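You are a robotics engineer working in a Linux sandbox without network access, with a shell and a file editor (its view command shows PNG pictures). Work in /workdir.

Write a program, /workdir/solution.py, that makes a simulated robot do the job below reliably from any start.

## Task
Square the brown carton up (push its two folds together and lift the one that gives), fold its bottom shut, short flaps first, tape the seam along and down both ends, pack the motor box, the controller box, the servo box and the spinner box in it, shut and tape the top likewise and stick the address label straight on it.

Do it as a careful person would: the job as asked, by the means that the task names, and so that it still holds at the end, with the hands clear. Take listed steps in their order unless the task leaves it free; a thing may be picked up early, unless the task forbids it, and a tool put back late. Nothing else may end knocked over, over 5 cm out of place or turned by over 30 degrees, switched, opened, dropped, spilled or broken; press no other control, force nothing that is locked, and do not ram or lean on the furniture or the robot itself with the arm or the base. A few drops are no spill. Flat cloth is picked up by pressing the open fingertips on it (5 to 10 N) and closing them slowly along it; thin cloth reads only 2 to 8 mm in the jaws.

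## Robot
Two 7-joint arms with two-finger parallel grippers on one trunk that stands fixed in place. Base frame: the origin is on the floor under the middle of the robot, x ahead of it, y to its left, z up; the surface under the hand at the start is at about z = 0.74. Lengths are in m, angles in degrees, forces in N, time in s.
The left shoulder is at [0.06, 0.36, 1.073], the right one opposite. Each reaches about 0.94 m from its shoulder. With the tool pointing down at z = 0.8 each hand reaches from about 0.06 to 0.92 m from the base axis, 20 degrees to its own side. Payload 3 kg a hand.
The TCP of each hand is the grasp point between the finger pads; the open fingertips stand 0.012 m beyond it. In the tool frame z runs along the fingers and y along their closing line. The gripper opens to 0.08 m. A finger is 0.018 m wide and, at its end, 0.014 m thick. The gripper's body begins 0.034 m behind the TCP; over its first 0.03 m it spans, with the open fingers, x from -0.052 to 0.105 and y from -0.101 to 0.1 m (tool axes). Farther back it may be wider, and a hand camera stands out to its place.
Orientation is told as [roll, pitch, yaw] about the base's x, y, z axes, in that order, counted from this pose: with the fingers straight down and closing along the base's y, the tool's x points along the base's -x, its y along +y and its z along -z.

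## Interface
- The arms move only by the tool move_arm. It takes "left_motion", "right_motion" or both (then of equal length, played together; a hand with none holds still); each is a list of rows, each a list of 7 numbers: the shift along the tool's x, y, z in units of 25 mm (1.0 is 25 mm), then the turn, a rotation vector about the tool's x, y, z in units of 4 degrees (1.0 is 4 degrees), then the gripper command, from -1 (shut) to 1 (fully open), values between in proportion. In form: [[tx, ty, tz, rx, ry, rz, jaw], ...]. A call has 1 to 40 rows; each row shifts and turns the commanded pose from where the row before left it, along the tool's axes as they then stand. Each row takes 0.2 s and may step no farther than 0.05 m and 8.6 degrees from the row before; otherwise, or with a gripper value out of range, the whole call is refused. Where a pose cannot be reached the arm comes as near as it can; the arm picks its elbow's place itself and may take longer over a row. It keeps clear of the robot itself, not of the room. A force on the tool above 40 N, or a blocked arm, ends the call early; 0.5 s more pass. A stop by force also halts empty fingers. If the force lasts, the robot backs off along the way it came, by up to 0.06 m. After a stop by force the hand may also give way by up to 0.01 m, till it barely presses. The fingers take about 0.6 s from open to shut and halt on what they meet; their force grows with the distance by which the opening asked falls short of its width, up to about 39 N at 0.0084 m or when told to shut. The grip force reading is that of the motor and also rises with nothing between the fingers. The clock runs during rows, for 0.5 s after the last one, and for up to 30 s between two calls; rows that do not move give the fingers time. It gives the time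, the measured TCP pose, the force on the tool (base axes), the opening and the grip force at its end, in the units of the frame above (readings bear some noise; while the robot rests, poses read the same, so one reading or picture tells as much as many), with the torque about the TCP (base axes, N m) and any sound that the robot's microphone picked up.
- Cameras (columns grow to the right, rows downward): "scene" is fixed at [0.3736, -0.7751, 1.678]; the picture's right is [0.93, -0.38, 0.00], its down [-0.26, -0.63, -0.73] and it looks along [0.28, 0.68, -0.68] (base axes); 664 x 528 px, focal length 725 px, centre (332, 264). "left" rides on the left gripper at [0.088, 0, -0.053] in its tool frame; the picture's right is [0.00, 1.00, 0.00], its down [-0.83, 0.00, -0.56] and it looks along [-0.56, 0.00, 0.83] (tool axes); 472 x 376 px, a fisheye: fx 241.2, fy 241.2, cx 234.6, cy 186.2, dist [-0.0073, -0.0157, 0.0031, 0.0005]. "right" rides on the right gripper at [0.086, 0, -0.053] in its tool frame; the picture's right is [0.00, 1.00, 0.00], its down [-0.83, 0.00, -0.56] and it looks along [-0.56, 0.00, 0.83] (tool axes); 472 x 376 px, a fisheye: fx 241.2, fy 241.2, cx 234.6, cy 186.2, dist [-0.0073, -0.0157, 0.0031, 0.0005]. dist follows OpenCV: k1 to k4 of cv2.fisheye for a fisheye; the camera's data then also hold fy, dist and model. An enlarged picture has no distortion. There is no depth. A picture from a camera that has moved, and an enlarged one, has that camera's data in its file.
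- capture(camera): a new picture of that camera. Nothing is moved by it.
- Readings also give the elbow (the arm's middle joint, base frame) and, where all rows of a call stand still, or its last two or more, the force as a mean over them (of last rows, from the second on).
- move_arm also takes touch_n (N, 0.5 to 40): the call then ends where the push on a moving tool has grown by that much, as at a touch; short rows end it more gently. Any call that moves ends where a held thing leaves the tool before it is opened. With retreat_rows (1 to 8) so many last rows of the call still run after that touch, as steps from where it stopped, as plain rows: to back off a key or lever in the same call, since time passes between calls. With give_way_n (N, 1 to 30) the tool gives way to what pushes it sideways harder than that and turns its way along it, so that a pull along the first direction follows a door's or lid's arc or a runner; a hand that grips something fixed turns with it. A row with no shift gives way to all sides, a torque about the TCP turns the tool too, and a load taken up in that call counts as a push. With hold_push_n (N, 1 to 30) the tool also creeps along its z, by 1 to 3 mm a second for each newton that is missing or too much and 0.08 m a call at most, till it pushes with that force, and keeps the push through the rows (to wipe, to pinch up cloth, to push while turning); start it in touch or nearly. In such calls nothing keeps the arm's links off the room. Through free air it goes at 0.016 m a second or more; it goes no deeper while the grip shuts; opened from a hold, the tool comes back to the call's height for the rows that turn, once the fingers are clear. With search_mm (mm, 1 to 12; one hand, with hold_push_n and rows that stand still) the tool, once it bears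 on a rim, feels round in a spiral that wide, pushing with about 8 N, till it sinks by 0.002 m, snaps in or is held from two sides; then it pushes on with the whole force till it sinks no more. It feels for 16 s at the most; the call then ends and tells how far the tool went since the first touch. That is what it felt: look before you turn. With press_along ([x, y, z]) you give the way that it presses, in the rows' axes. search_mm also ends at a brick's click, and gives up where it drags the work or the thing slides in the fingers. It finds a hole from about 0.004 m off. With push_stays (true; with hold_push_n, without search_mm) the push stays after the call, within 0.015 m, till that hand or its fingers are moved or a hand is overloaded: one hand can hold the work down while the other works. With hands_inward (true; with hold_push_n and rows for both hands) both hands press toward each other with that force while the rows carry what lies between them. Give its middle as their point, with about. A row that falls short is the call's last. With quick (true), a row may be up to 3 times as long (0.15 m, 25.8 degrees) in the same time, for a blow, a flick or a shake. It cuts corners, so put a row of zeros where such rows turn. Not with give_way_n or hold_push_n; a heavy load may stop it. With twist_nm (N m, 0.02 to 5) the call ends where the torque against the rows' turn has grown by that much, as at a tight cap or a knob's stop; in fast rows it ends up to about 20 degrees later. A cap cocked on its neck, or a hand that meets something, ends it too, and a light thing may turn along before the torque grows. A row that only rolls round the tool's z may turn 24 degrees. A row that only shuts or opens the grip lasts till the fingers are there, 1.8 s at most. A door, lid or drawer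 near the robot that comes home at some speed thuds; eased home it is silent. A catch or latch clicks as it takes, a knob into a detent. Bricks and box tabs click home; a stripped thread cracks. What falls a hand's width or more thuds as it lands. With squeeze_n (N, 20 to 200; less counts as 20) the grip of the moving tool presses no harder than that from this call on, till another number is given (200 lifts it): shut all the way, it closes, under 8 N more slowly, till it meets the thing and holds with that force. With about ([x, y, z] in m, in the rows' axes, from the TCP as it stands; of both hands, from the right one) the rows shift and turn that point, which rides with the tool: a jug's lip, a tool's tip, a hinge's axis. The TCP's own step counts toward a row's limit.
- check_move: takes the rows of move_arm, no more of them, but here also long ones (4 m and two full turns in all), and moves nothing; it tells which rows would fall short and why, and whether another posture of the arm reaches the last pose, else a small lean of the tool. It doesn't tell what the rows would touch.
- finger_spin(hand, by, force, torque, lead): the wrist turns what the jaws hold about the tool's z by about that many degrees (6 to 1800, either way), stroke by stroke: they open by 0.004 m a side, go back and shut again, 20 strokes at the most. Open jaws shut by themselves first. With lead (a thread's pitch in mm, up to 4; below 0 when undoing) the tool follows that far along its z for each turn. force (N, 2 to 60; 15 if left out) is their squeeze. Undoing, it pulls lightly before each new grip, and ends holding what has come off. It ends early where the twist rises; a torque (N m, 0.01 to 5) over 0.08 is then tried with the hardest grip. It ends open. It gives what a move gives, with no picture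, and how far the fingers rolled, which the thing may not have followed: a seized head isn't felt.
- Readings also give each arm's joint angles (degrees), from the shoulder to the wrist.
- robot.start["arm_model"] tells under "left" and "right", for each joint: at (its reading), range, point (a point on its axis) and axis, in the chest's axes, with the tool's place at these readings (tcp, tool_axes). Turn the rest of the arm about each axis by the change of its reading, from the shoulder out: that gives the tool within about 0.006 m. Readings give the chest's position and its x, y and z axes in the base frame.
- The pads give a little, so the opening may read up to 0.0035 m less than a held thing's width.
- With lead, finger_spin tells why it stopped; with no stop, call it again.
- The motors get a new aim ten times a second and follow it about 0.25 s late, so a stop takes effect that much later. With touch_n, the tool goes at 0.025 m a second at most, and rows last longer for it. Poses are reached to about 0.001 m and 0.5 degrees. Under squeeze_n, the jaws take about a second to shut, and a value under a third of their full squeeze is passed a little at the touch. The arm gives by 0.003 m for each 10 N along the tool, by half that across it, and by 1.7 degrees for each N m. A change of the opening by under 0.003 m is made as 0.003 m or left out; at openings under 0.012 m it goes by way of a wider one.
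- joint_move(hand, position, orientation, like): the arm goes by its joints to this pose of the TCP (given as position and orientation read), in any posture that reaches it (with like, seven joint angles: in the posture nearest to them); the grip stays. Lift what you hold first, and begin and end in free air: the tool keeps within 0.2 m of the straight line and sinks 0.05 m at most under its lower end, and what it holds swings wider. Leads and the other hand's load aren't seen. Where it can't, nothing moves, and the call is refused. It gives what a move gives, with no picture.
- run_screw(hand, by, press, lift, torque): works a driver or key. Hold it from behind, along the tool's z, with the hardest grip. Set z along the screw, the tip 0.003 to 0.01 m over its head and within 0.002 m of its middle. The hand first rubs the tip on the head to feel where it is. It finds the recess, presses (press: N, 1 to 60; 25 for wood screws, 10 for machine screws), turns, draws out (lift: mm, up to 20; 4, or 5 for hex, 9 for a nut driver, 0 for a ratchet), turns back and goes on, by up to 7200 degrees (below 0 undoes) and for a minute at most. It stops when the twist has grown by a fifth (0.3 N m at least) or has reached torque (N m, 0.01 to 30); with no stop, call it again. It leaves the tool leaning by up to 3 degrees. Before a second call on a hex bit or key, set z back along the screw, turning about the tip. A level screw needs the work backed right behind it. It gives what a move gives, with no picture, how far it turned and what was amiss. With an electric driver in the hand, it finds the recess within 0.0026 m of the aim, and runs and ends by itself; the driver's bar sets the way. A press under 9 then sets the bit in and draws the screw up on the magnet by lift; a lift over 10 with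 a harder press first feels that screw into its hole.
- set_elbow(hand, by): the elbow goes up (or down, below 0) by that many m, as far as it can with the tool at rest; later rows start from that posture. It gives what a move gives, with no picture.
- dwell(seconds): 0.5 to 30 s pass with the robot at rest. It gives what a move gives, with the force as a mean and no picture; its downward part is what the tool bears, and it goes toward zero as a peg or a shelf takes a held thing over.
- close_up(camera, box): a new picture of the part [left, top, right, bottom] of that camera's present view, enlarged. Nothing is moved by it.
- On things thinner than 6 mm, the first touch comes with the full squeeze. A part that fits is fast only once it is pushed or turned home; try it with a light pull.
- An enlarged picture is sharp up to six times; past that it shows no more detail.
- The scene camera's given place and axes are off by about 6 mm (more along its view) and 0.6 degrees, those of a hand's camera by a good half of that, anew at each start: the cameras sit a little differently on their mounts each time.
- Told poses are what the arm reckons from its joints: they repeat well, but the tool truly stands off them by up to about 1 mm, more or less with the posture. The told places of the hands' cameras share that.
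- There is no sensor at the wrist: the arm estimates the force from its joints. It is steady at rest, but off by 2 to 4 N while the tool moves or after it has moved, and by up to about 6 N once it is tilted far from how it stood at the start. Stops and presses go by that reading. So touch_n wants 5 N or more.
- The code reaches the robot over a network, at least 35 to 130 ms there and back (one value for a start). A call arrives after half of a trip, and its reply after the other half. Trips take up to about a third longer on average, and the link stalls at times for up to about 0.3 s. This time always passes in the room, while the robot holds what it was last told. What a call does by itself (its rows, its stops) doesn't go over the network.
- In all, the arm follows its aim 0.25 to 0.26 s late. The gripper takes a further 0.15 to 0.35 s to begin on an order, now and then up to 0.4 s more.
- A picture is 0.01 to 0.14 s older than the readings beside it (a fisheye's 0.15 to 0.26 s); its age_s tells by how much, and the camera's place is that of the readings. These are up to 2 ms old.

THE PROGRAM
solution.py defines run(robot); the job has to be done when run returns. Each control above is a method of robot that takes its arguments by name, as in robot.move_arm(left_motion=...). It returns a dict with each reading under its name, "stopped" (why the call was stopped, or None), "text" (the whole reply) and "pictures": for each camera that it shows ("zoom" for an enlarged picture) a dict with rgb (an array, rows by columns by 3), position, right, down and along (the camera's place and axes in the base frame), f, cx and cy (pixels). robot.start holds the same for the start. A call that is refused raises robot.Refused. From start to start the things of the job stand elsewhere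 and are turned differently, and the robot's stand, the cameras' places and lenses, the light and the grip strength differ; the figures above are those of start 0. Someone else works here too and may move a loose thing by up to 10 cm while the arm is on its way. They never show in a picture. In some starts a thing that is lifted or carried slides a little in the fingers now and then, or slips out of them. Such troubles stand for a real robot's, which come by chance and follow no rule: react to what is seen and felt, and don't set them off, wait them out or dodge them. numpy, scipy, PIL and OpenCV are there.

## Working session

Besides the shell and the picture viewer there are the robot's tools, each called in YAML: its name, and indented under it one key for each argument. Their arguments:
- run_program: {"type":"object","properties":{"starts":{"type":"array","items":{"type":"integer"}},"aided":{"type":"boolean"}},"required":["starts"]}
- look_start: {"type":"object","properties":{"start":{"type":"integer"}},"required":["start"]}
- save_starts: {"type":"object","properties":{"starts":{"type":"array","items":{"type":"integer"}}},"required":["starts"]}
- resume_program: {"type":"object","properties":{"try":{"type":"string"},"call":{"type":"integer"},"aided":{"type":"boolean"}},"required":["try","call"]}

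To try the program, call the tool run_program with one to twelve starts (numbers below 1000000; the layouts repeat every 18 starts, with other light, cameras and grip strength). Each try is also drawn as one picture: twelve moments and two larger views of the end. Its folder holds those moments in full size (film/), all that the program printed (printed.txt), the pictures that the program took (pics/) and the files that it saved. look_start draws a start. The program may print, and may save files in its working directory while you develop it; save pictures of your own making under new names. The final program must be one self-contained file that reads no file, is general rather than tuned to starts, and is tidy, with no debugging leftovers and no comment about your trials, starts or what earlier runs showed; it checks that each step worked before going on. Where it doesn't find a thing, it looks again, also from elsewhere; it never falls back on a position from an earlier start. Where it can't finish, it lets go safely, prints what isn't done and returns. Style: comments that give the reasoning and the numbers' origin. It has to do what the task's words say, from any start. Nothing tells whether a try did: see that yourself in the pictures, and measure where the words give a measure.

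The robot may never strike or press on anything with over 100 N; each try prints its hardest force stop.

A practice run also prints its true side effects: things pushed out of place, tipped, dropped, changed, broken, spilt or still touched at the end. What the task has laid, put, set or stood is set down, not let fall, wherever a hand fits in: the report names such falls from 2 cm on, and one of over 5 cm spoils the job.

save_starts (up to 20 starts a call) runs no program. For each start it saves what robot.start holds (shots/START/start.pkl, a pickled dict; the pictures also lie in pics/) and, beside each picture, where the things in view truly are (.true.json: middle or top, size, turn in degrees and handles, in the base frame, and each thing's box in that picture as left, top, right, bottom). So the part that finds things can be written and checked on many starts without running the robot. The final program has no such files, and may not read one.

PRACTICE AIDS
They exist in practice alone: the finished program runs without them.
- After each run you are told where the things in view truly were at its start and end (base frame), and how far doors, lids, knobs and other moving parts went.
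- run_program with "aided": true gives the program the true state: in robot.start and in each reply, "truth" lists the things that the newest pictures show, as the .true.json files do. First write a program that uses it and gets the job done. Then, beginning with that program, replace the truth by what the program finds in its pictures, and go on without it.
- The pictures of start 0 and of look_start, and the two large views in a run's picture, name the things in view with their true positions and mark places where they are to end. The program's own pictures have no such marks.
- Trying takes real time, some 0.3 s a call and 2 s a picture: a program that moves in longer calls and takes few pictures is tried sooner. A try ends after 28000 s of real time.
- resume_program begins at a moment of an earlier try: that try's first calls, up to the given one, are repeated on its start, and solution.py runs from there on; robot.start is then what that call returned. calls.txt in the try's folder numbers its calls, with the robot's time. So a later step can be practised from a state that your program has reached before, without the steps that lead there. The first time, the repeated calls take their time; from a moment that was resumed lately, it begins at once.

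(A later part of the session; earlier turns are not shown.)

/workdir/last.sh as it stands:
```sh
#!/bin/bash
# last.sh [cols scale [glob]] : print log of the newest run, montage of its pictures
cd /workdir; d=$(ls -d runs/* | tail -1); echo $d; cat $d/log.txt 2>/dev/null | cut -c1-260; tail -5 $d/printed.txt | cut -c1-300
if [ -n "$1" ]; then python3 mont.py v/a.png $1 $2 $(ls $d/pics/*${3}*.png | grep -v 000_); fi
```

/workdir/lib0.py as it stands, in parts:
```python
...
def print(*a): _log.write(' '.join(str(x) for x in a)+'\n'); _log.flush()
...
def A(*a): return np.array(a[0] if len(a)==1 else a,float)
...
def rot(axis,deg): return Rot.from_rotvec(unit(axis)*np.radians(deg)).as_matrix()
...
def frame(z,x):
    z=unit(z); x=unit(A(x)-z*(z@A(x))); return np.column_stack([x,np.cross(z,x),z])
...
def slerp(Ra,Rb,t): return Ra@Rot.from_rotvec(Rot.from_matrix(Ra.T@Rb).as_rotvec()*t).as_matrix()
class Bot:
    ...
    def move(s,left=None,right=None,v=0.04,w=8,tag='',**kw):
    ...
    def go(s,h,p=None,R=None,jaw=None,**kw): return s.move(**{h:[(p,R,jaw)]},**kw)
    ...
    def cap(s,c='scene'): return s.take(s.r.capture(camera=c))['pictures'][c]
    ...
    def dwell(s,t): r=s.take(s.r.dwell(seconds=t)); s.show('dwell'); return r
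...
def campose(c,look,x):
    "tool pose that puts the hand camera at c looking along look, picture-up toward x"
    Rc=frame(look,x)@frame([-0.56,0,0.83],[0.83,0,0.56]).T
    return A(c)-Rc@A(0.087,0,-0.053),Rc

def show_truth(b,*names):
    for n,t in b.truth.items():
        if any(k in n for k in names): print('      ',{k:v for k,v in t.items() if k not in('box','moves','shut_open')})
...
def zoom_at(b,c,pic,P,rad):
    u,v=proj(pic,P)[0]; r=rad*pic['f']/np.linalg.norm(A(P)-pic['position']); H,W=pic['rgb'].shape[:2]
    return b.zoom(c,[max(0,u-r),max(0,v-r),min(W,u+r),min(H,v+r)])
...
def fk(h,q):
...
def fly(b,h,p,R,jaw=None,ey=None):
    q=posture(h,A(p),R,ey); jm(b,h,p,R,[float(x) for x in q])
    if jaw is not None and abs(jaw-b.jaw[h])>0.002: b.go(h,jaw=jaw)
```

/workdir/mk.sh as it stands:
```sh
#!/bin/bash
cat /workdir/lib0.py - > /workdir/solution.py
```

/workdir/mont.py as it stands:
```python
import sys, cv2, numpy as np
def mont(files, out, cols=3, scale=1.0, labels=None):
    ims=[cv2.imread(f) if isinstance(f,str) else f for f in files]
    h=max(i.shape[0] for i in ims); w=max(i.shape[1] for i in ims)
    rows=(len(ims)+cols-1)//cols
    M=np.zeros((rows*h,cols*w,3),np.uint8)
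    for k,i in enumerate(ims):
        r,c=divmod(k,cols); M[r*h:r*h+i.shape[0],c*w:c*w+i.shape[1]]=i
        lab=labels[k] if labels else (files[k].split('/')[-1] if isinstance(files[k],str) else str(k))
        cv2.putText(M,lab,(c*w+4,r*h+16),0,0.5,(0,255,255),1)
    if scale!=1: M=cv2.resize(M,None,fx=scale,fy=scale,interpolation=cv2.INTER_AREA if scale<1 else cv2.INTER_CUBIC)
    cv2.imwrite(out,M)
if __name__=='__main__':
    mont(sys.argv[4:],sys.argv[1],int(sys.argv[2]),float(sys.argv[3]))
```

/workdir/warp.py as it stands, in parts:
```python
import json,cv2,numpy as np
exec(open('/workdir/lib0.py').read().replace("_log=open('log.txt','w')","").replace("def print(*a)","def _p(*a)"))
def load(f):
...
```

```bash
cd /workdir; ./last.sh 3 1.2 zoom
```

```text
runs/047_start15
[3] c[-12.   0.  13.]@12 Ty0.23 R 288,-49,926 e-0,1,-4 F-0,0,-4 w22 q14,4,11,168,115,86,-72 E16,-32,138  | kt=90 ft=90 lb=90 lt=100 rt=97 C=590,-125,790,y180,t90
[5] c[-16.  -1. -14.]@12 Ty0.28 R 283,-50,898 e1,0,-4 F-1,2,-5 w22 q14,12,10,166,114,87,-77 E20,-31,137  | 
[6] c[-14.5   0.2 -17. ] Ty0.65 R 285,-50,898 e0,0,0 F-7,0,-3 w22  heard: rip | 
[7] c[-13.9   0.1 -47.4] Ty0.7 R 286,-50,868 e0,0,0 F-8,-0,-2 w22  heard: rip | C=591,-125,790,y180,t90
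[8] c[-16.   0. -45.]@12 Ty0.25 R 283,-50,867 e3,0,0 F-0,0,-4 w22  | 
[9] c[-16.   0. -44.]@25 Ty0.46 R 302,-50,905 e2,-0,0 F-1,-1,-5 w22  | 
[10] c[-16.  -1. -69.]@35 Ty0.25 R 324,-50,905 e2,-0,1 F-2,0,-4 w22  | 
[11] c[-16.   0. -69.]@45 Ty0.5 R 349,-50,927 e1,0,1 F-4,-0,-4 w22  | 
[12] c[-16.   0. -69.]@49 Ty0.49 R 359,-50,933 e1,0,1 F-3,0,-5 w22  | 
[13] c[-18.   1. -69.]@52 Ty0.62 R 367,-49,940 e-0,0,3 F-6,0,-3 w22  heard: snap | 
[14] c[-21.   2. -69.]@55 Ty0.66 R 374,-49,944 e-2,1,3 F-11,0,0 w22  | C=592,-125,790,y180,t90
[15] c[-25.   3. -69.]@58 Ty1.04 R 382,-48,949 e-3,1,4 F-17,-2,4 w22  | C=593,-125,790,y-180,t90
[16] c[-26.   3. -67.]@61 Ty1.06 R 390,-48,954 e-5,2,5 F-20,-4,10 w22  | C=594,-124,790,y-180,t90
[17] c[-47.   1. -70.]@55 Ty0.22 R 347,-49,943 e1,1,1 F0,-1,-4 w22  | 
[18] c[-99.   1.  62.]@52 Ty0.14 R 286,-49,1070 e-1,1,1 F-0,-1,-4 w22  | 
[19] L 587,97,998 e1,0,-3 F-1,-3,1 w80  | C=592,-123,790,y-180,t90
    ~~~^^^^^^^^^^^^^^^^^^^^^^^^^^^^^^^^^^^^
  File "solution.py", line 154, in fly
    q=posture(h,A(p),R,ey); jm(b,h,p,R,[float(x) for x in q])
                                                          ^
TypeError: 'NoneType' object is not iterable
```

```bash
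cd /workdir
./mk.sh <<'E'
def run(robot):
    b=Bot(robot); b.q=True
    e=A(0.85,0.314,0.815)
    for d in (A(-0.12,0.10,0.03),A(-0.13,0.0,0.14)):
        fly(b,'left',*campose(e+d+0.12*Z,-d,Z));b.go('left',b.cmd['left'][0]-0.12*Z)
        pic=b.cap('left'); zoom_at(b,'left',pic,e+0.02*X,0.08); b.go('left',b.cmd['left'][0]+0.12*Z)
    show_truth(b,'label')
E
```

```text
(no output)
```

resume_program:
  try: "047_start15"
  call: 385
  aided: true

```text
start 15: the program crashed; ended at 596 s after 5 calls; force stops 1, the hardest at 40 N; side effects: none; picture: runs/048_start15/film.png
truly, at the start (base frame, m): brown carton middle [0.557, -0.014, 0.742], turned -97.0 degrees; motor box middle [0.553, 0.176, 0.759], turned 133.0 degrees; brown carton inside top [0.515, -0.009, 0.818], turned -97.0 degrees; controller box middle [0.615, 0.366, 0.752], turned 172.0 degrees; servo box middle [0.74, 0.17, 0.755], turned 126.0 degrees; spinner box middle [0.753, 0.278, 0.76], turned 90.0 degrees; address label middle [0.868, 0.314, 0.815], turned -92.0 degrees; brown carton back wall middle [0.538, -0.163, 0.751], turned to 178.0 degrees (shut 90.0, open 0.0); brown carton back top flap middle [0.624, -0.174, 0.751], turned to 0.0 degrees (shut 90.0, open 0.0); brown carton back bottom flap middle [0.452, -0.152, 0.751], turned to 0.0 degrees (shut 90.0, open 0.0); brown carton front top flap middle [0.643, -0.025, 0.742], turned to 0.0 degrees (shut 90.0, open 0.0); brown carton left wall middle [0.561, 0.021, 0.748], turned to 2.0 degrees (shut 90.0, open 0.0); brown carton front bottom flap middle [0.471, -0.003, 0.742], turned to 0.0 degrees (shut 90.0, open 0.0); brown carton left top flap middle [0.643, 0.01, 0.748], turned to 0.0 degrees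 (shut 90.0, open 0.0); brown carton left bottom flap middle [0.48, 0.031, 0.748], turned to 0.0 degrees (shut 90.0, open 0.0); red tape gun middle [0.641, -0.413, 0.769], turned 35.0 degrees
truly, at the end (base frame, m): brown carton middle [0.592, -0.123, 0.79], turned -180.0 degrees; address label middle [0.868, 0.314, 0.815], turned -92.0 degrees; brown carton right wall middle [0.476, -0.047, 0.79], turned to 87.5 degrees (shut 90.0, open 0.0); brown carton right top flap middle [0.514, -0.045, 0.829], turned to 97.2 degrees (shut 90.0, open 0.0); brown carton front top flap middle [0.592, -0.085, 0.838], turned to 90.0 degrees (shut 90.0, open 0.0); label feeder middle [0.906, 0.313, 0.777], turned -92.0 degrees; brown carton back top flap middle [0.585, -0.008, 0.838], turned to 90.3 degrees (shut 90.0, open 0.0); brown carton back wall middle [0.585, 0.031, 0.79], turned to 92.5 degrees (shut 90.0, open 0.0); brown carton back bottom flap middle [0.585, -0.008, 0.742], turned to 90.0 degrees (shut 90.0, open 0.0); brown carton left top flap middle [0.663, -0.047, 0.828], turned to 99.7 degrees (shut 90.0, open 0.0); leaflet middle [0.917, -0.003, 0.873], turned -84.0 degrees; brown carton left wall middle [0.7, -0.045, 0.79], turned to 87.5 degrees (shut 90.0, open 0.0); red tape gun middle [0.643, -0.413, 0.769], turned 35.0 degrees
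truly, parts that move: brown carton back wall turns from 90 (shut) to 0 (open) degrees: 178 at the start, 92.4 to 178 on the way, 92.5 at the end; brown carton back top flap turns from 90 (shut) to 0 (open) degrees: 0 at the start, 0 to 90.3 on the way, 90.3 at the end; brown carton back bottom flap turns from 90 (shut) to 0 (open) degrees: 0 at the start, 0 to 90 on the way, 90 at the end; brown carton front top flap turns from 90 (shut) to 0 (open) degrees: 0 at the start, 0 to 90.1 on the way, 90 at the end; brown carton left wall turns from 90 (shut) to 0 (open) degrees: 2 at the start, 2 to 87.6 on the way, 87.5 at the end; brown carton front bottom flap turns from 90 (shut) to 0 (open) degrees: 0 at the start, 0 to 0 on the way, 0 at the end; brown carton left top flap turns from 90 (shut) to 0 (open) degrees: 0 at the start, 0 to 99.7 on the way, 99.7 at the end; brown carton left bottom flap turns from 90 (shut) to 0 (open) degrees: 0 at the start, 0 to 0 on the way, 0 at the end
Traceback (most recent call last):
  File "solution.py", line 160, in run
    fly(b,'left',*campose(e+d+0.12*Z,-d,Z));b.go('left',b.cmd['left'][0]-0.12*Z)
    ~~~^^^^^^^^^^^^^^^^^^^^^^^^^^^^^^^^^^^^
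  File "solution.py", line 154, in fly
    q=posture(h,A(p),R,ey); jm(b,h,p,R,[float(x) for x in q])
                                                          ^
TypeError: 'NoneType' object is not iterable
```

```bash
cd /workdir; cat runs/048*/log.txt | cut -c1-220; python3 mont.py v/a.png 3 1.3 $(ls runs/047*/pics/*zoom.png | tail -1) runs/048*/pics/*zoom.png
```

```text
[1]jm L 776,294,925 e0,0,0 F2,-3,-1 w80 q-14,47,6,102,121,87,28 E34,42,123 STOP ft hand): the force on the tool passed its limit at 40 N (the re the left forearm leant on something, up to 10 N stopped (left hand): the fo
[2] L 776,291,864 e-1,-3,59 F4,-0,-0 w80 q-14,55,6,97,120,88,25 E36,42,119 STOP row 3 (left hand): the arm was blocked; the commanded pose is no the left forearm leant on something, up to 65 N | 
[5] L 776,290,984 e0,-1,-0 F2,-3,-1 w80 q-15,39,8,106,120,83,30 E32,42,127  the left forearm leant on something, up to 6 N | kb=90
```

View /workdir/v/a.png

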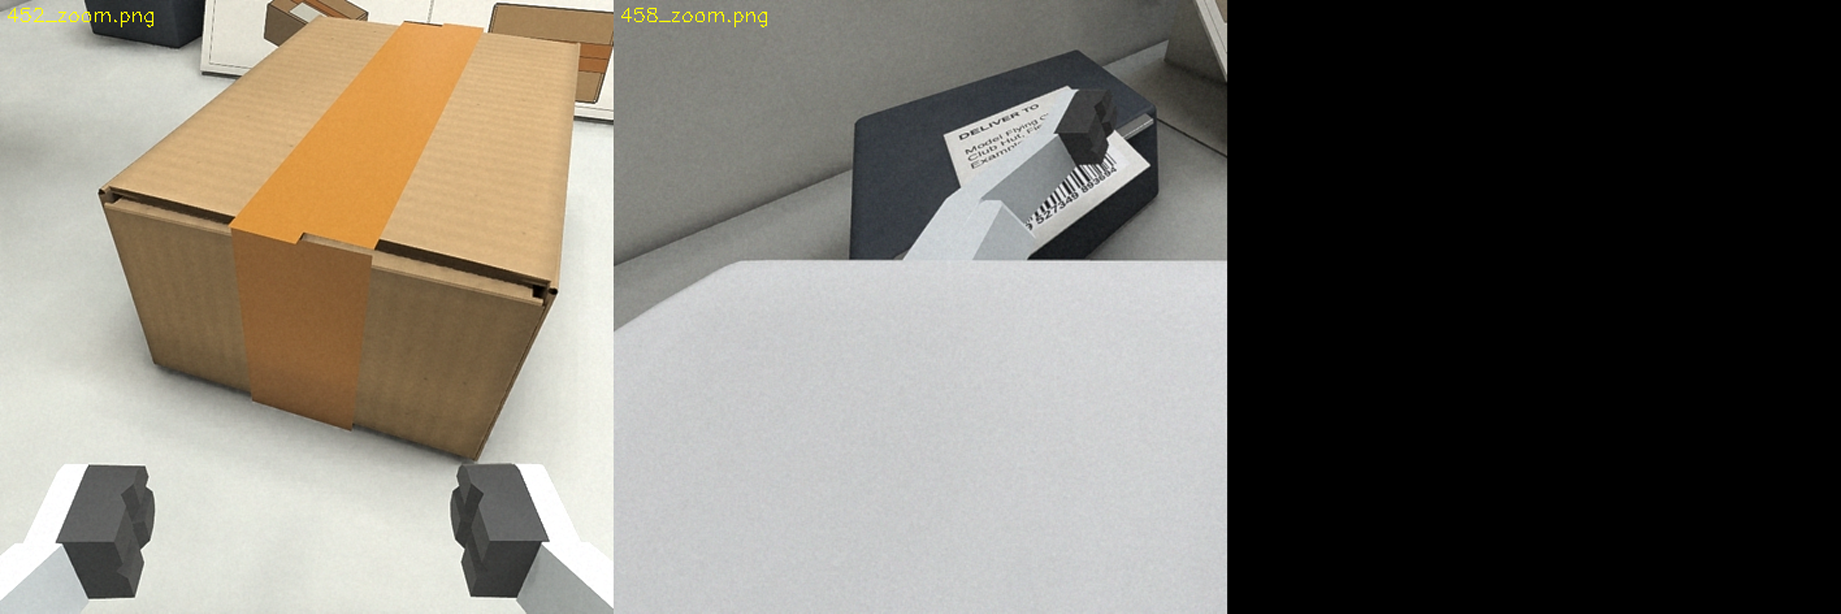

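```bash
cd /workdir
./mk.sh <<'E'
def run(robot):
    b=Bot(robot); b.q=True
    L=A(0.868,0.314,0.815); f=rot(Z,-92)@Y; e=L-0.045*f
    def pose(tip,k,j,f=f):
        z=f*np.cos(np.radians(k))-Z*np.sin(np.radians(k)); R=frame(z,np.cross(Z,f))
        return tip-0.012*z,R,j
    tip=e+0.014*f
    fly(b,'left',*pose(tip-0.05*f+0.15*Z,35,0.03))
    fly(b,'right',*campose(A(0.66,0.02,1.0),e-A(0.66,0.02,1.0),Z))
    b.q=False
    def shot():
        pic=b.cap('right'); zoom_at(b,'right',pic,b.pose('left')[0]+0.02*f,0.08); show_truth(b,'address')
    b.move(left=[pose(tip-0.04*f+0.01*Z,35,0.03),pose(tip-0.02*f,35,0.03)],v=0.02); b.move(left=[pose(tip,35,0.03)],v=0.005)
    shot(); b.go('left',jaw=0); b.dwell(0.5); shot()
    b.move(left=[pose(tip+0.015*Z-0.005*f,35,0)],v=0.003); shot()
    b.move(left=[pose(tip+0.04*Z-0.02*f,35,0)],v=0.005); shot()
    b.move(left=[pose(tip+0.1*Z-0.06*f,35,0)],v=0.01); shot(); b.cap('left')
E
```

```text
(no output)
```

resume_program:
  try: "047_start15"
  call: 385
  aided: true

```text
start 15: the program ran to its end; ended at 622 s after 21 calls; force stops 0; side effects: parcel label is still touched; picture: runs/049_start15/film.png
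truly, at the start (base frame, m): brown carton middle [0.557, -0.014, 0.742], turned -97.0 degrees; motor box middle [0.553, 0.176, 0.759], turned 133.0 degrees; brown carton inside top [0.515, -0.009, 0.818], turned -97.0 degrees; controller box middle [0.615, 0.366, 0.752], turned 172.0 degrees; servo box middle [0.74, 0.17, 0.755], turned 126.0 degrees; spinner box middle [0.753, 0.278, 0.76], turned 90.0 degrees; address label middle [0.868, 0.314, 0.815], turned -92.0 degrees; brown carton back wall middle [0.538, -0.163, 0.751], turned to 178.0 degrees (shut 90.0, open 0.0); brown carton back top flap middle [0.624, -0.174, 0.751], turned to 0.0 degrees (shut 90.0, open 0.0); brown carton back bottom flap middle [0.452, -0.152, 0.751], turned to 0.0 degrees (shut 90.0, open 0.0); brown carton front top flap middle [0.643, -0.025, 0.742], turned to 0.0 degrees (shut 90.0, open 0.0); brown carton left wall middle [0.561, 0.021, 0.748], turned to 2.0 degrees (shut 90.0, open 0.0); brown carton front bottom flap middle [0.471, -0.003, 0.742], turned to 0.0 degrees (shut 90.0, open 0.0); brown carton left top flap middle [0.643, 0.01, 0.748], turned to 0.0 degrees (shut 90.0, open 0.0); brown carton left bottom flap middle [0.48, 0.031, 0.748], turned to 0.0 degrees (shut 90.0, open 0.0); red tape gun middle [0.641, -0.413, 0.769], turned 35.0 degrees
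truly, at the end (base frame, m): address label middle [0.802, 0.317, 0.893], turned -92.0 degrees; brown carton left top flap middle [0.663, -0.047, 0.828], turned to 99.7 degrees (shut 90.0, open 0.0); brown carton back top flap middle [0.585, -0.008, 0.838], turned to 90.3 degrees (shut 90.0, open 0.0); brown carton back wall middle [0.585, 0.031, 0.79], turned to 92.5 degrees (shut 90.0, open 0.0); brown carton left wall middle [0.7, -0.045, 0.79], turned to 87.5 degrees (shut 90.0, open 0.0); brown carton front top flap middle [0.592, -0.085, 0.838], turned to 90.0 degrees (shut 90.0, open 0.0); label feeder middle [0.906, 0.312, 0.777], turned -92.0 degrees; brown carton right top flap middle [0.514, -0.045, 0.829], turned to 97.2 degrees (shut 90.0, open 0.0); leaflet middle [0.917, -0.003, 0.873], turned -84.0 degrees; brown carton right wall middle [0.476, -0.047, 0.79], turned to 87.5 degrees (shut 90.0, open 0.0)
truly, parts that move: brown carton back wall turns from 90 (shut) to 0 (open) degrees: 178 at the start, 92.5 to 178 on the way, 92.5 at the end; brown carton back top flap turns from 90 (shut) to 0 (open) degrees: 0 at the start, 0 to 90.3 on the way, 90.3 at the end; brown carton back bottom flap turns from 90 (shut) to 0 (open) degrees: 0 at the start, 0 to 0 on the way, 0 at the end; brown carton front top flap turns from 90 (shut) to 0 (open) degrees: 0 at the start, 0 to 90 on the way, 90 at the end; brown carton left wall turns from 90 (shut) to 0 (open) degrees: 2 at the start, 2 to 87.5 on the way, 87.5 at the end; brown carton front bottom flap turns from 90 (shut) to 0 (open) degrees: 0 at the start, 0 to 0 on the way, 0 at the end; brown carton left top flap turns from 90 (shut) to 0 (open) degrees: 0 at the start, 0 to 99.7 on the way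, 99.7 at the end; brown carton left bottom flap turns from 90 (shut) to 0 (open) degrees: 0 at the start, 0 to 0 on the way, 0 at the end
```

```bash
cd /workdir; ./last.sh 3 1.2 zoom
```

```text
runs/049_start15
[1]jm L 777,318,972 e0,0,0 F0,-1,-1 w80 q-16,31,17,97,-142,3,43 E29,40,130  | kt=90 ft=90 lt=100 lw=88 rt=97 C=592,-123,790,y-180,t90
[2] L 778,317,972 e0,-1,-0 F1,-2,-1 w29 q-16,31,16,98,-141,3,42 E29,40,130  | 
[3]jm R 690,73,918 e0,0,0 F-1,0,1 w60 q25,43,3,102,142,65,19 E31,-24,125  | 
[4] L 789,316,830 e-18,0,9 F2,-2,1 w29 STOP row 10 (left hand): the arm was blocked; the commanded pose is n the left forearm leant on something, up to 11 N | 
[5] L 827,316,822 e0,0,0 F0,-0,-1 w29  | 
       {'name': 'address label', 'centre': [0.868, 0.314, 0.815], 'size': [0.06, 0.09, 0.0], 'yaw': -92.0, 'tilt': 0, 'foot_top_z': [0.814, 0.816]}
[8] L 827,316,832 e0,0,10 F-3,-2,13 w0  | 
[9]dwell L 827,316,832 e0,0,10 F-6,-3,13 w0 R 689,73,919 e-0,-0,0 F-0,0,0 w60  | 
       {'name': 'address label', 'centre': [0.87, 0.314, 0.823], 'size': [0.06, 0.09, 0.0], 'yaw': -92.0, 'tilt': 0, 'foot_top_z': [0.815, 0.832]}
[12] L 822,316,838 e0,1,1 F2,-2,-1 w0  | 
       {'name': 'address label', 'centre': [0.865, 0.314, 0.826], 'size': [0.06, 0.09, 0.0], 'yaw': -92.0, 'tilt': 10, 'foot_top_z': [0.815, 0.838]}
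[15] L 808,317,863 e0,1,1 F2,-2,-2 w0  | 
       {'name': 'address label', 'centre': [0.846, 0.315, 0.839], 'size': [0.06, 0.09, 0.0], 'yaw': -92.0, 'tilt': 32, 'foot_top_z': [0.815, 0.863]}
[18] L 767,318,922 e0,1,0 F2,-2,-1 w0  | 
       {'name': 'address label', 'centre': [0.802, 0.317, 0.893], 'size': [0.06, 0.09, 0.0], 'yaw': -92.0, 'tilt': 42, 'foot_top_z': [0.864, 0.922]}
```

View /workdir/v/a.png

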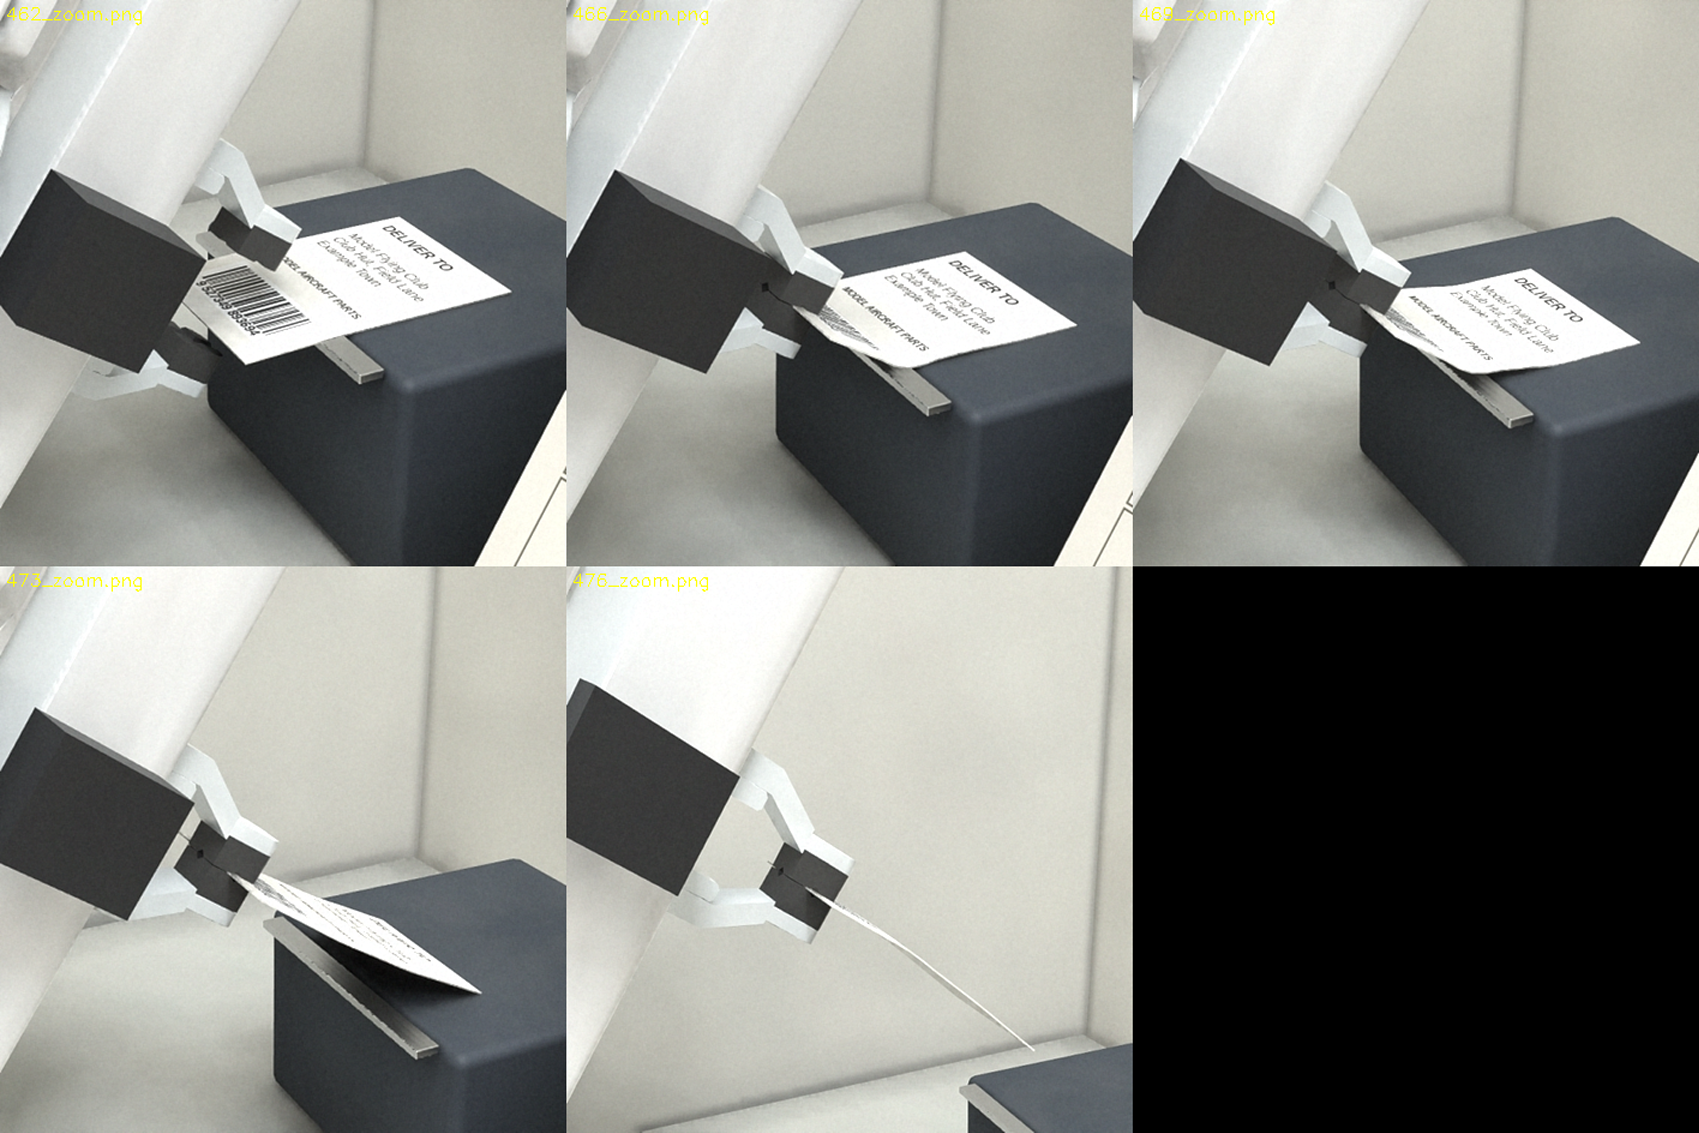

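```bash
cd /workdir
cat > /tmp/ns.py <<'E'
import re,sys,os
os.chdir('/tmp')
exec(open('/workdir/lib0.py').read()); del print
def track(h,q,p1,R1,n=30,W=np.ones(7),k=0,rest=None):
    q=A(q); p0,R0_,_,_=fk(h,q)
    for i in range(1,n+1):
        p=p0+(p1-p0)*i/n; R=slerp(R0_,R1,i/n)
        for _ in range(2):
            pp,RR,P,Ax=fk(h,q)
            e=np.r_[p-pp,Rot.from_matrix(R@RR.T).as_rotvec()]
            J=np.r_[np.cross(Ax,pp-P).T,Ax.T]
            Ji=(W[:,None]*J.T)@np.linalg.inv((J*W)@J.T+1e-6*np.eye(6)); q=q+np.degrees(Ji@e)
    return q
for run in ('037','041','043','038'):
    import glob
    L=open(glob.glob(f'/workdir/runs/{run}_*/log.txt')[0]).read().split('\n'); last={}
    for l in L:
        for m in re.finditer(r' ([LR]) [-\d,]+ e[-\d,]+ F[-\d,]+ w\d+ q([-\d,]+)',l):
            h='left' if m[1]=='L' else 'right'; q=A(*eval(m[2].replace('-0,','0,')))
            n=int(re.match(r'\[(\d+)',l)[1])
            if h in last and 'jm' not in l and n-last[h][0]<=2 and abs(q-last[h][1]).max()>6:
                p1,R1,_,_=fk(h,q); print(run,n,h[0],last[h][1].astype(int),q.astype(int),(q-track(h,last[h][1],p1,R1)).round(0))
            last[h]=(n,q)
E
python3 /tmp/ns.py
```

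```text
037 4 l [  30    6  -19  123   68   63 -119] [  34   30  -19  119   89   60 -141] [ 5.  1. -5. -0.  2.  2. -0.]
037 4 r [  24    5  -25  124   62   71 -124] [  27   29  -23  122   82   66 -145] [ 3.  1. -4. -0.  1.  2. -0.]
037 8 l [  36   32  -16  117   91   57 -139] [  37   22  -17  119   84   56 -131] [-1. -0.  1.  0. -0. -0.  0.]
037 8 r [  31   30  -22  121   85   64 -143] [  32   20  -23  124   78   63 -135] [-1. -0.  1.  0. -0. -0.  0.]
037 9 l [  37   22  -17  119   84   56 -131] [ 27  34 -16 107  83  86 -93] [ 0.  0. -0. -0.  0.  0. -0.]
037 9 r [  32   20  -23  124   78   63 -135] [ 22  34 -22 109  77  94 -98] [ 0.  0. -1. -0.  0.  0. -0.]
037 10 l [ 27  34 -16 107  83  86 -93] [ 22  34 -10 118 105  88 -60] [-0. -0.  0. -0. -0. -0. -0.]
037 10 r [ 22  34 -22 109  77  94 -98] [ 18  33 -18 120  98  97 -62] [ 0.  0. -0.  0.  0.  0.  0.]
037 11 l [ 22  34 -10 118 105  88 -60] [ 26  22  -6 127 114  60 -17] [-2. -0.  2. -0. -0. -0. -0.]
037 11 r [ 18  33 -18 120  98  97 -62] [ 23  19 -16 132 106  68 -16] [-2. -0.  2. -0. -0. -1. -0.]
037 12 l [ 26  22  -6 127 114  60 -17] [ 28  22  -9 120  86  58  45] [ 1.  0. -1. -0.  0.  0. -0.]
037 12 r [ 23  19 -16 132 106  68 -16] [ 26  20 -19 124  82  66  42] [ 1.  0. -1. -0.  0.  0. -0.]
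037 14 l [ 28  22  -9 120  86  58  45] [ 26  36  -6 115  93  57  35] [-1. -0.  1. -0. -0. -1. -0.]
037 14 r [ 26  20 -19 124  82  66  42] [ 24  34 -16 119  88  66  31] [-0. -0.  0.  0. -0. -0.  0.]
037 17 l [ 23  34 -10 118  91  62  32] [ 22   9 -14 125  74  65  53] [-1. -0.  1.  0. -0. -0.  0.]
037 17 r [ 20  34 -18 120  85  70  30] [ 21   9 -24 125  68  74  49] [-0. -0.  0.  0. -0. -0.  0.]
041 4 l [ 47   3   3 126   0  51 -40] [ 46  14   3 130  -1  36 -40] [-1.  0.  1. -0. -0.  0.  0.]
041 4 r [ 24  52   0  55   0  74 -66] [ 23  55   1  59  -1  66 -66] [-1.  0.  1. -0. -1.  0.  0.]
```

```bash
cd /workdir
./mk.sh <<'E'
def run(robot):
    b=Bot(robot); b.q=True; b.jaw['left']=0
    f=X; M=A(0.5885,-0.046,0.8405); F=M+0.04*Y+0.045*X
    def pose(tip,k,j,f=f):
        z=f*np.cos(np.radians(k))-Z*np.sin(np.radians(k)); R=frame(z,np.cross(Z,f)*np.sign(b.cmd['left'][1][1,0]))
        return tip-0.012*z,R,j
    arc=lambda t:F+0.072*(-np.cos(np.radians(t))*f+np.sin(np.radians(t))*Z)
    print(b.cmd['left'][1])
    fly(b,'right',*campose(A(0.62,-0.28,1.05),F-A(0.62,-0.28,1.05),Z))
    b.go('right',*campose(A(0.6,-0.22,0.97),F-A(0.6,-0.22,0.97)+0.05*Z,Z))
    b.go('left',b.cmd['left'][0]+0.08*Z)
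    fly(b,'left',*pose(arc(57)+0.08*Z,50,0))
    def shot():
        pic=b.cap('right'); zoom_at(b,'right',pic,F-0.05*f+0.02*Z,0.08); t=b.truth.get('address label'); print('    ',t and [t[k] for k in('centre','yaw','tilt','foot_top_z')])
    b.move(left=[pose(arc(57)+0.005*Z,50,0)],v=0.02); shot(); b.q=False
    b.move(left=[pose(arc(t),50,0) for t in (57,48,40,30)],v=0.005); shot()
    b.move(left=[pose(arc(t),50,0) for t in (20,12,9)],v=0.005); shot()
    p,R=b.cmd['left']; up=R[:,1]*np.sign(R[2,1])
    b.move(left=[(p+0.007*up,R,0.014)]); b.dwell(1); shot()
    b.move(left=[(p+0.007*up-0.02*f+0.002*Z,)],v=0.004); shot()
    b.move(left=[(p+0.007*up-0.05*f+0.04*Z,)],v=0.01); shot()
E
```

```text
(no output)
```

resume_program:
  try: "049_start15"
  call: 406
  aided: true

```text
start 15: the program ran to its end; ended at 643 s after 23 calls; force stops 0; side effects: none; picture: runs/050_start15/film.png
truly, at the start (base frame, m): brown carton middle [0.557, -0.014, 0.742], turned -97.0 degrees; motor box middle [0.553, 0.176, 0.759], turned 133.0 degrees; brown carton inside top [0.515, -0.009, 0.818], turned -97.0 degrees; controller box middle [0.615, 0.366, 0.752], turned 172.0 degrees; servo box middle [0.74, 0.17, 0.755], turned 126.0 degrees; spinner box middle [0.753, 0.278, 0.76], turned 90.0 degrees; address label middle [0.868, 0.314, 0.815], turned -92.0 degrees; brown carton back wall middle [0.538, -0.163, 0.751], turned to 178.0 degrees (shut 90.0, open 0.0); brown carton back top flap middle [0.624, -0.174, 0.751], turned to 0.0 degrees (shut 90.0, open 0.0); brown carton back bottom flap middle [0.452, -0.152, 0.751], turned to 0.0 degrees (shut 90.0, open 0.0); brown carton front top flap middle [0.643, -0.025, 0.742], turned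 to 0.0 degrees (shut 90.0, open 0.0); brown carton left wall middle [0.561, 0.021, 0.748], turned to 2.0 degrees (shut 90.0, open 0.0); brown carton front bottom flap middle [0.471, -0.003, 0.742], turned to 0.0 degrees (shut 90.0, open 0.0); brown carton left top flap middle [0.643, 0.01, 0.748], turned to 0.0 degrees (shut 90.0, open 0.0); brown carton left bottom flap middle [0.48, 0.031, 0.748], turned to 0.0 degrees (shut 90.0, open 0.0); red tape gun middle [0.641, -0.413, 0.769], turned 35.0 degrees
truly, at the end (base frame, m): brown carton middle [0.592, -0.123, 0.79], turned -180.0 degrees; address label middle [0.592, -0.006, 0.84], turned -90.0 degrees; brown carton right top flap middle [0.514, -0.045, 0.829], turned to 97.2 degrees (shut 90.0, open 0.0); brown carton front top flap middle [0.592, -0.085, 0.838], turned to 90.0 degrees (shut 90.0, open 0.0); brown carton back top flap middle [0.585, -0.007, 0.838], turned to 90.2 degrees (shut 90.0, open 0.0); brown carton right wall middle [0.476, -0.047, 0.79], turned to 87.5 degrees (shut 90.0, open 0.0); brown carton left top flap middle [0.662, -0.047, 0.828], turned to 99.7 degrees (shut 90.0, open 0.0); brown carton back wall middle [0.585, 0.031, 0.79], turned to 92.5 degrees (shut 90.0, open 0.0); brown carton left wall middle [0.7, -0.045, 0.79], turned to 87.5 degrees (shut 90.0, open 0.0); red tape gun middle [0.643, -0.413, 0.769], turned 35.0 degrees; leaflet middle [0.917, -0.003, 0.873], turned -84.0 degrees
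truly, parts that move: brown carton back wall turns from 90 (shut) to 0 (open) degrees: 178 at the start, 92.5 to 178 on the way, 92.5 at the end; brown carton back top flap turns from 90 (shut) to 0 (open) degrees: 0 at the start, 0 to 90.3 on the way, 90.2 at the end; brown carton back bottom flap turns from 90 (shut) to 0 (open) degrees: 0 at the start, 0 to 0 on the way, 0 at the end; brown carton front top flap turns from 90 (shut) to 0 (open) degrees: 0 at the start, 0 to 90 on the way, 90 at the end; brown carton left wall turns from 90 (shut) to 0 (open) degrees: 2 at the start, 2 to 87.5 on the way, 87.5 at the end; brown carton front bottom flap turns from 90 (shut) to 0 (open) degrees: 0 at the start, 0 to 0 on the way, 0 at the end; brown carton left top flap turns from 90 (shut) to 0 (open) degrees: 0 at the start, 0 to 99.7 on the way, 99.7 at the end; brown carton left bottom flap turns from 90 (shut) to 0 (open) degrees: 0 at the start, 0 to 0 on the way, 0 at the end
```

```bash
cd /workdir; ./last.sh 3 1.1 zoom
```

```text
runs/050_start15
[[ 0.0366  0.5718  0.8196]
 [ 0.9993 -0.021  -0.0301]
 [ 0.      0.8202 -0.5721]]
[1]jm R 622,-232,960 e0,0,0 F-1,1,-0 w60 q-9,28,1,117,84,90,34 E28,-39,131  | kt=90 ft=90 lt=100 lw=88 rt=97 C=592,-123,790,y-180,t90
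[2] R 611,-148,899 e-1,0,0 F-1,-0,1 w60 q-8,42,9,117,99,95,21 E33,-39,125  | 
[3] L 768,318,1004 e1,0,1 F0,-1,-3 w0 q-14,26,13,99,-136,-0,39 E27,39,132  | 
[4]jm L 587,-6,990 e0,0,0 F0,-1,-1 w0 q36,13,-0,122,-65,24,1 E18,27,136  | 
[5] L 587,-5,915 e0,1,0 F2,-1,0 w0 q37,22,-3,120,-78,20,16 E22,25,134  | 
     [[0.614, -0.006, 0.878], -90.0, 56, [0.841, 0.914]]
[8] L 563,-6,886 e-0,0,0 F1,-1,0 w0  | 
     [[0.601, -0.006, 0.863], -90.0, 29, [0.84, 0.885]]
[11] L 556,-5,863 e1,1,2 F2,-2,6 w0  | 
     [[0.596, -0.006, 0.851], -90.0, 1, [0.84, 0.863]]
[14] L 560,-5,865 e-0,1,-0 F0,-1,-2 w14  | 
[15]dwell L 560,-6,865 e-0,0,-0 F0,-1,-2 w14 R 611,-149,898 e-0,-0,0 F-1,0,-0 w60  | 
     [[0.594, -0.006, 0.852], -90.0, 18, [0.84, 0.864]]
[18] L 541,-6,867 e1,0,-0 F3,-1,-1 w14  | 
     [[0.592, -0.006, 0.84], -90.0, 0, [0.84, 0.841]]
[21] L 510,-6,906 e-0,0,0 F2,1,-2 w14  | 
     [[0.592, -0.006, 0.84], -90.0, 0, [0.84, 0.841]]
```

View /workdir/v/a.png

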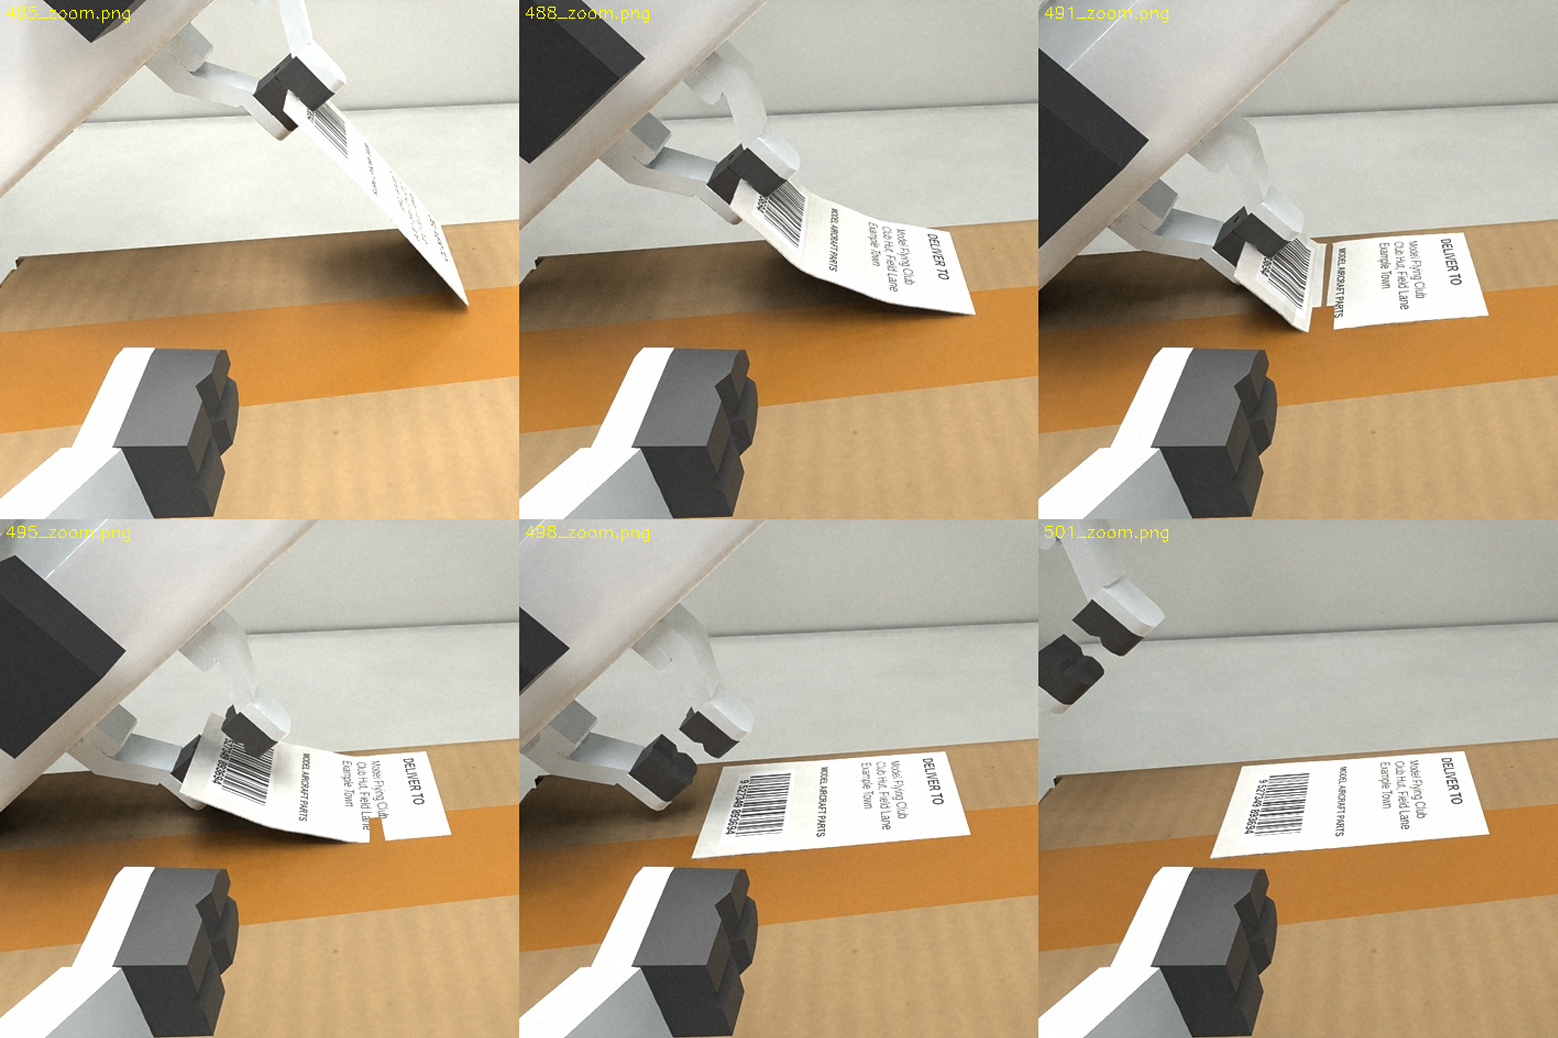

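```bash
cd /workdir
ls shots/0/pics; python3 mont.py v/a.png 6 0.5 $(for i in $(seq 0 17); do ls shots/$i/pics/*scene.png; done)
```

```text
000_left.json
000_left.png
000_left.true.json
000_right.json
000_right.png
000_right.true.json
000_scene.json
000_scene.png
000_scene.true.json
```

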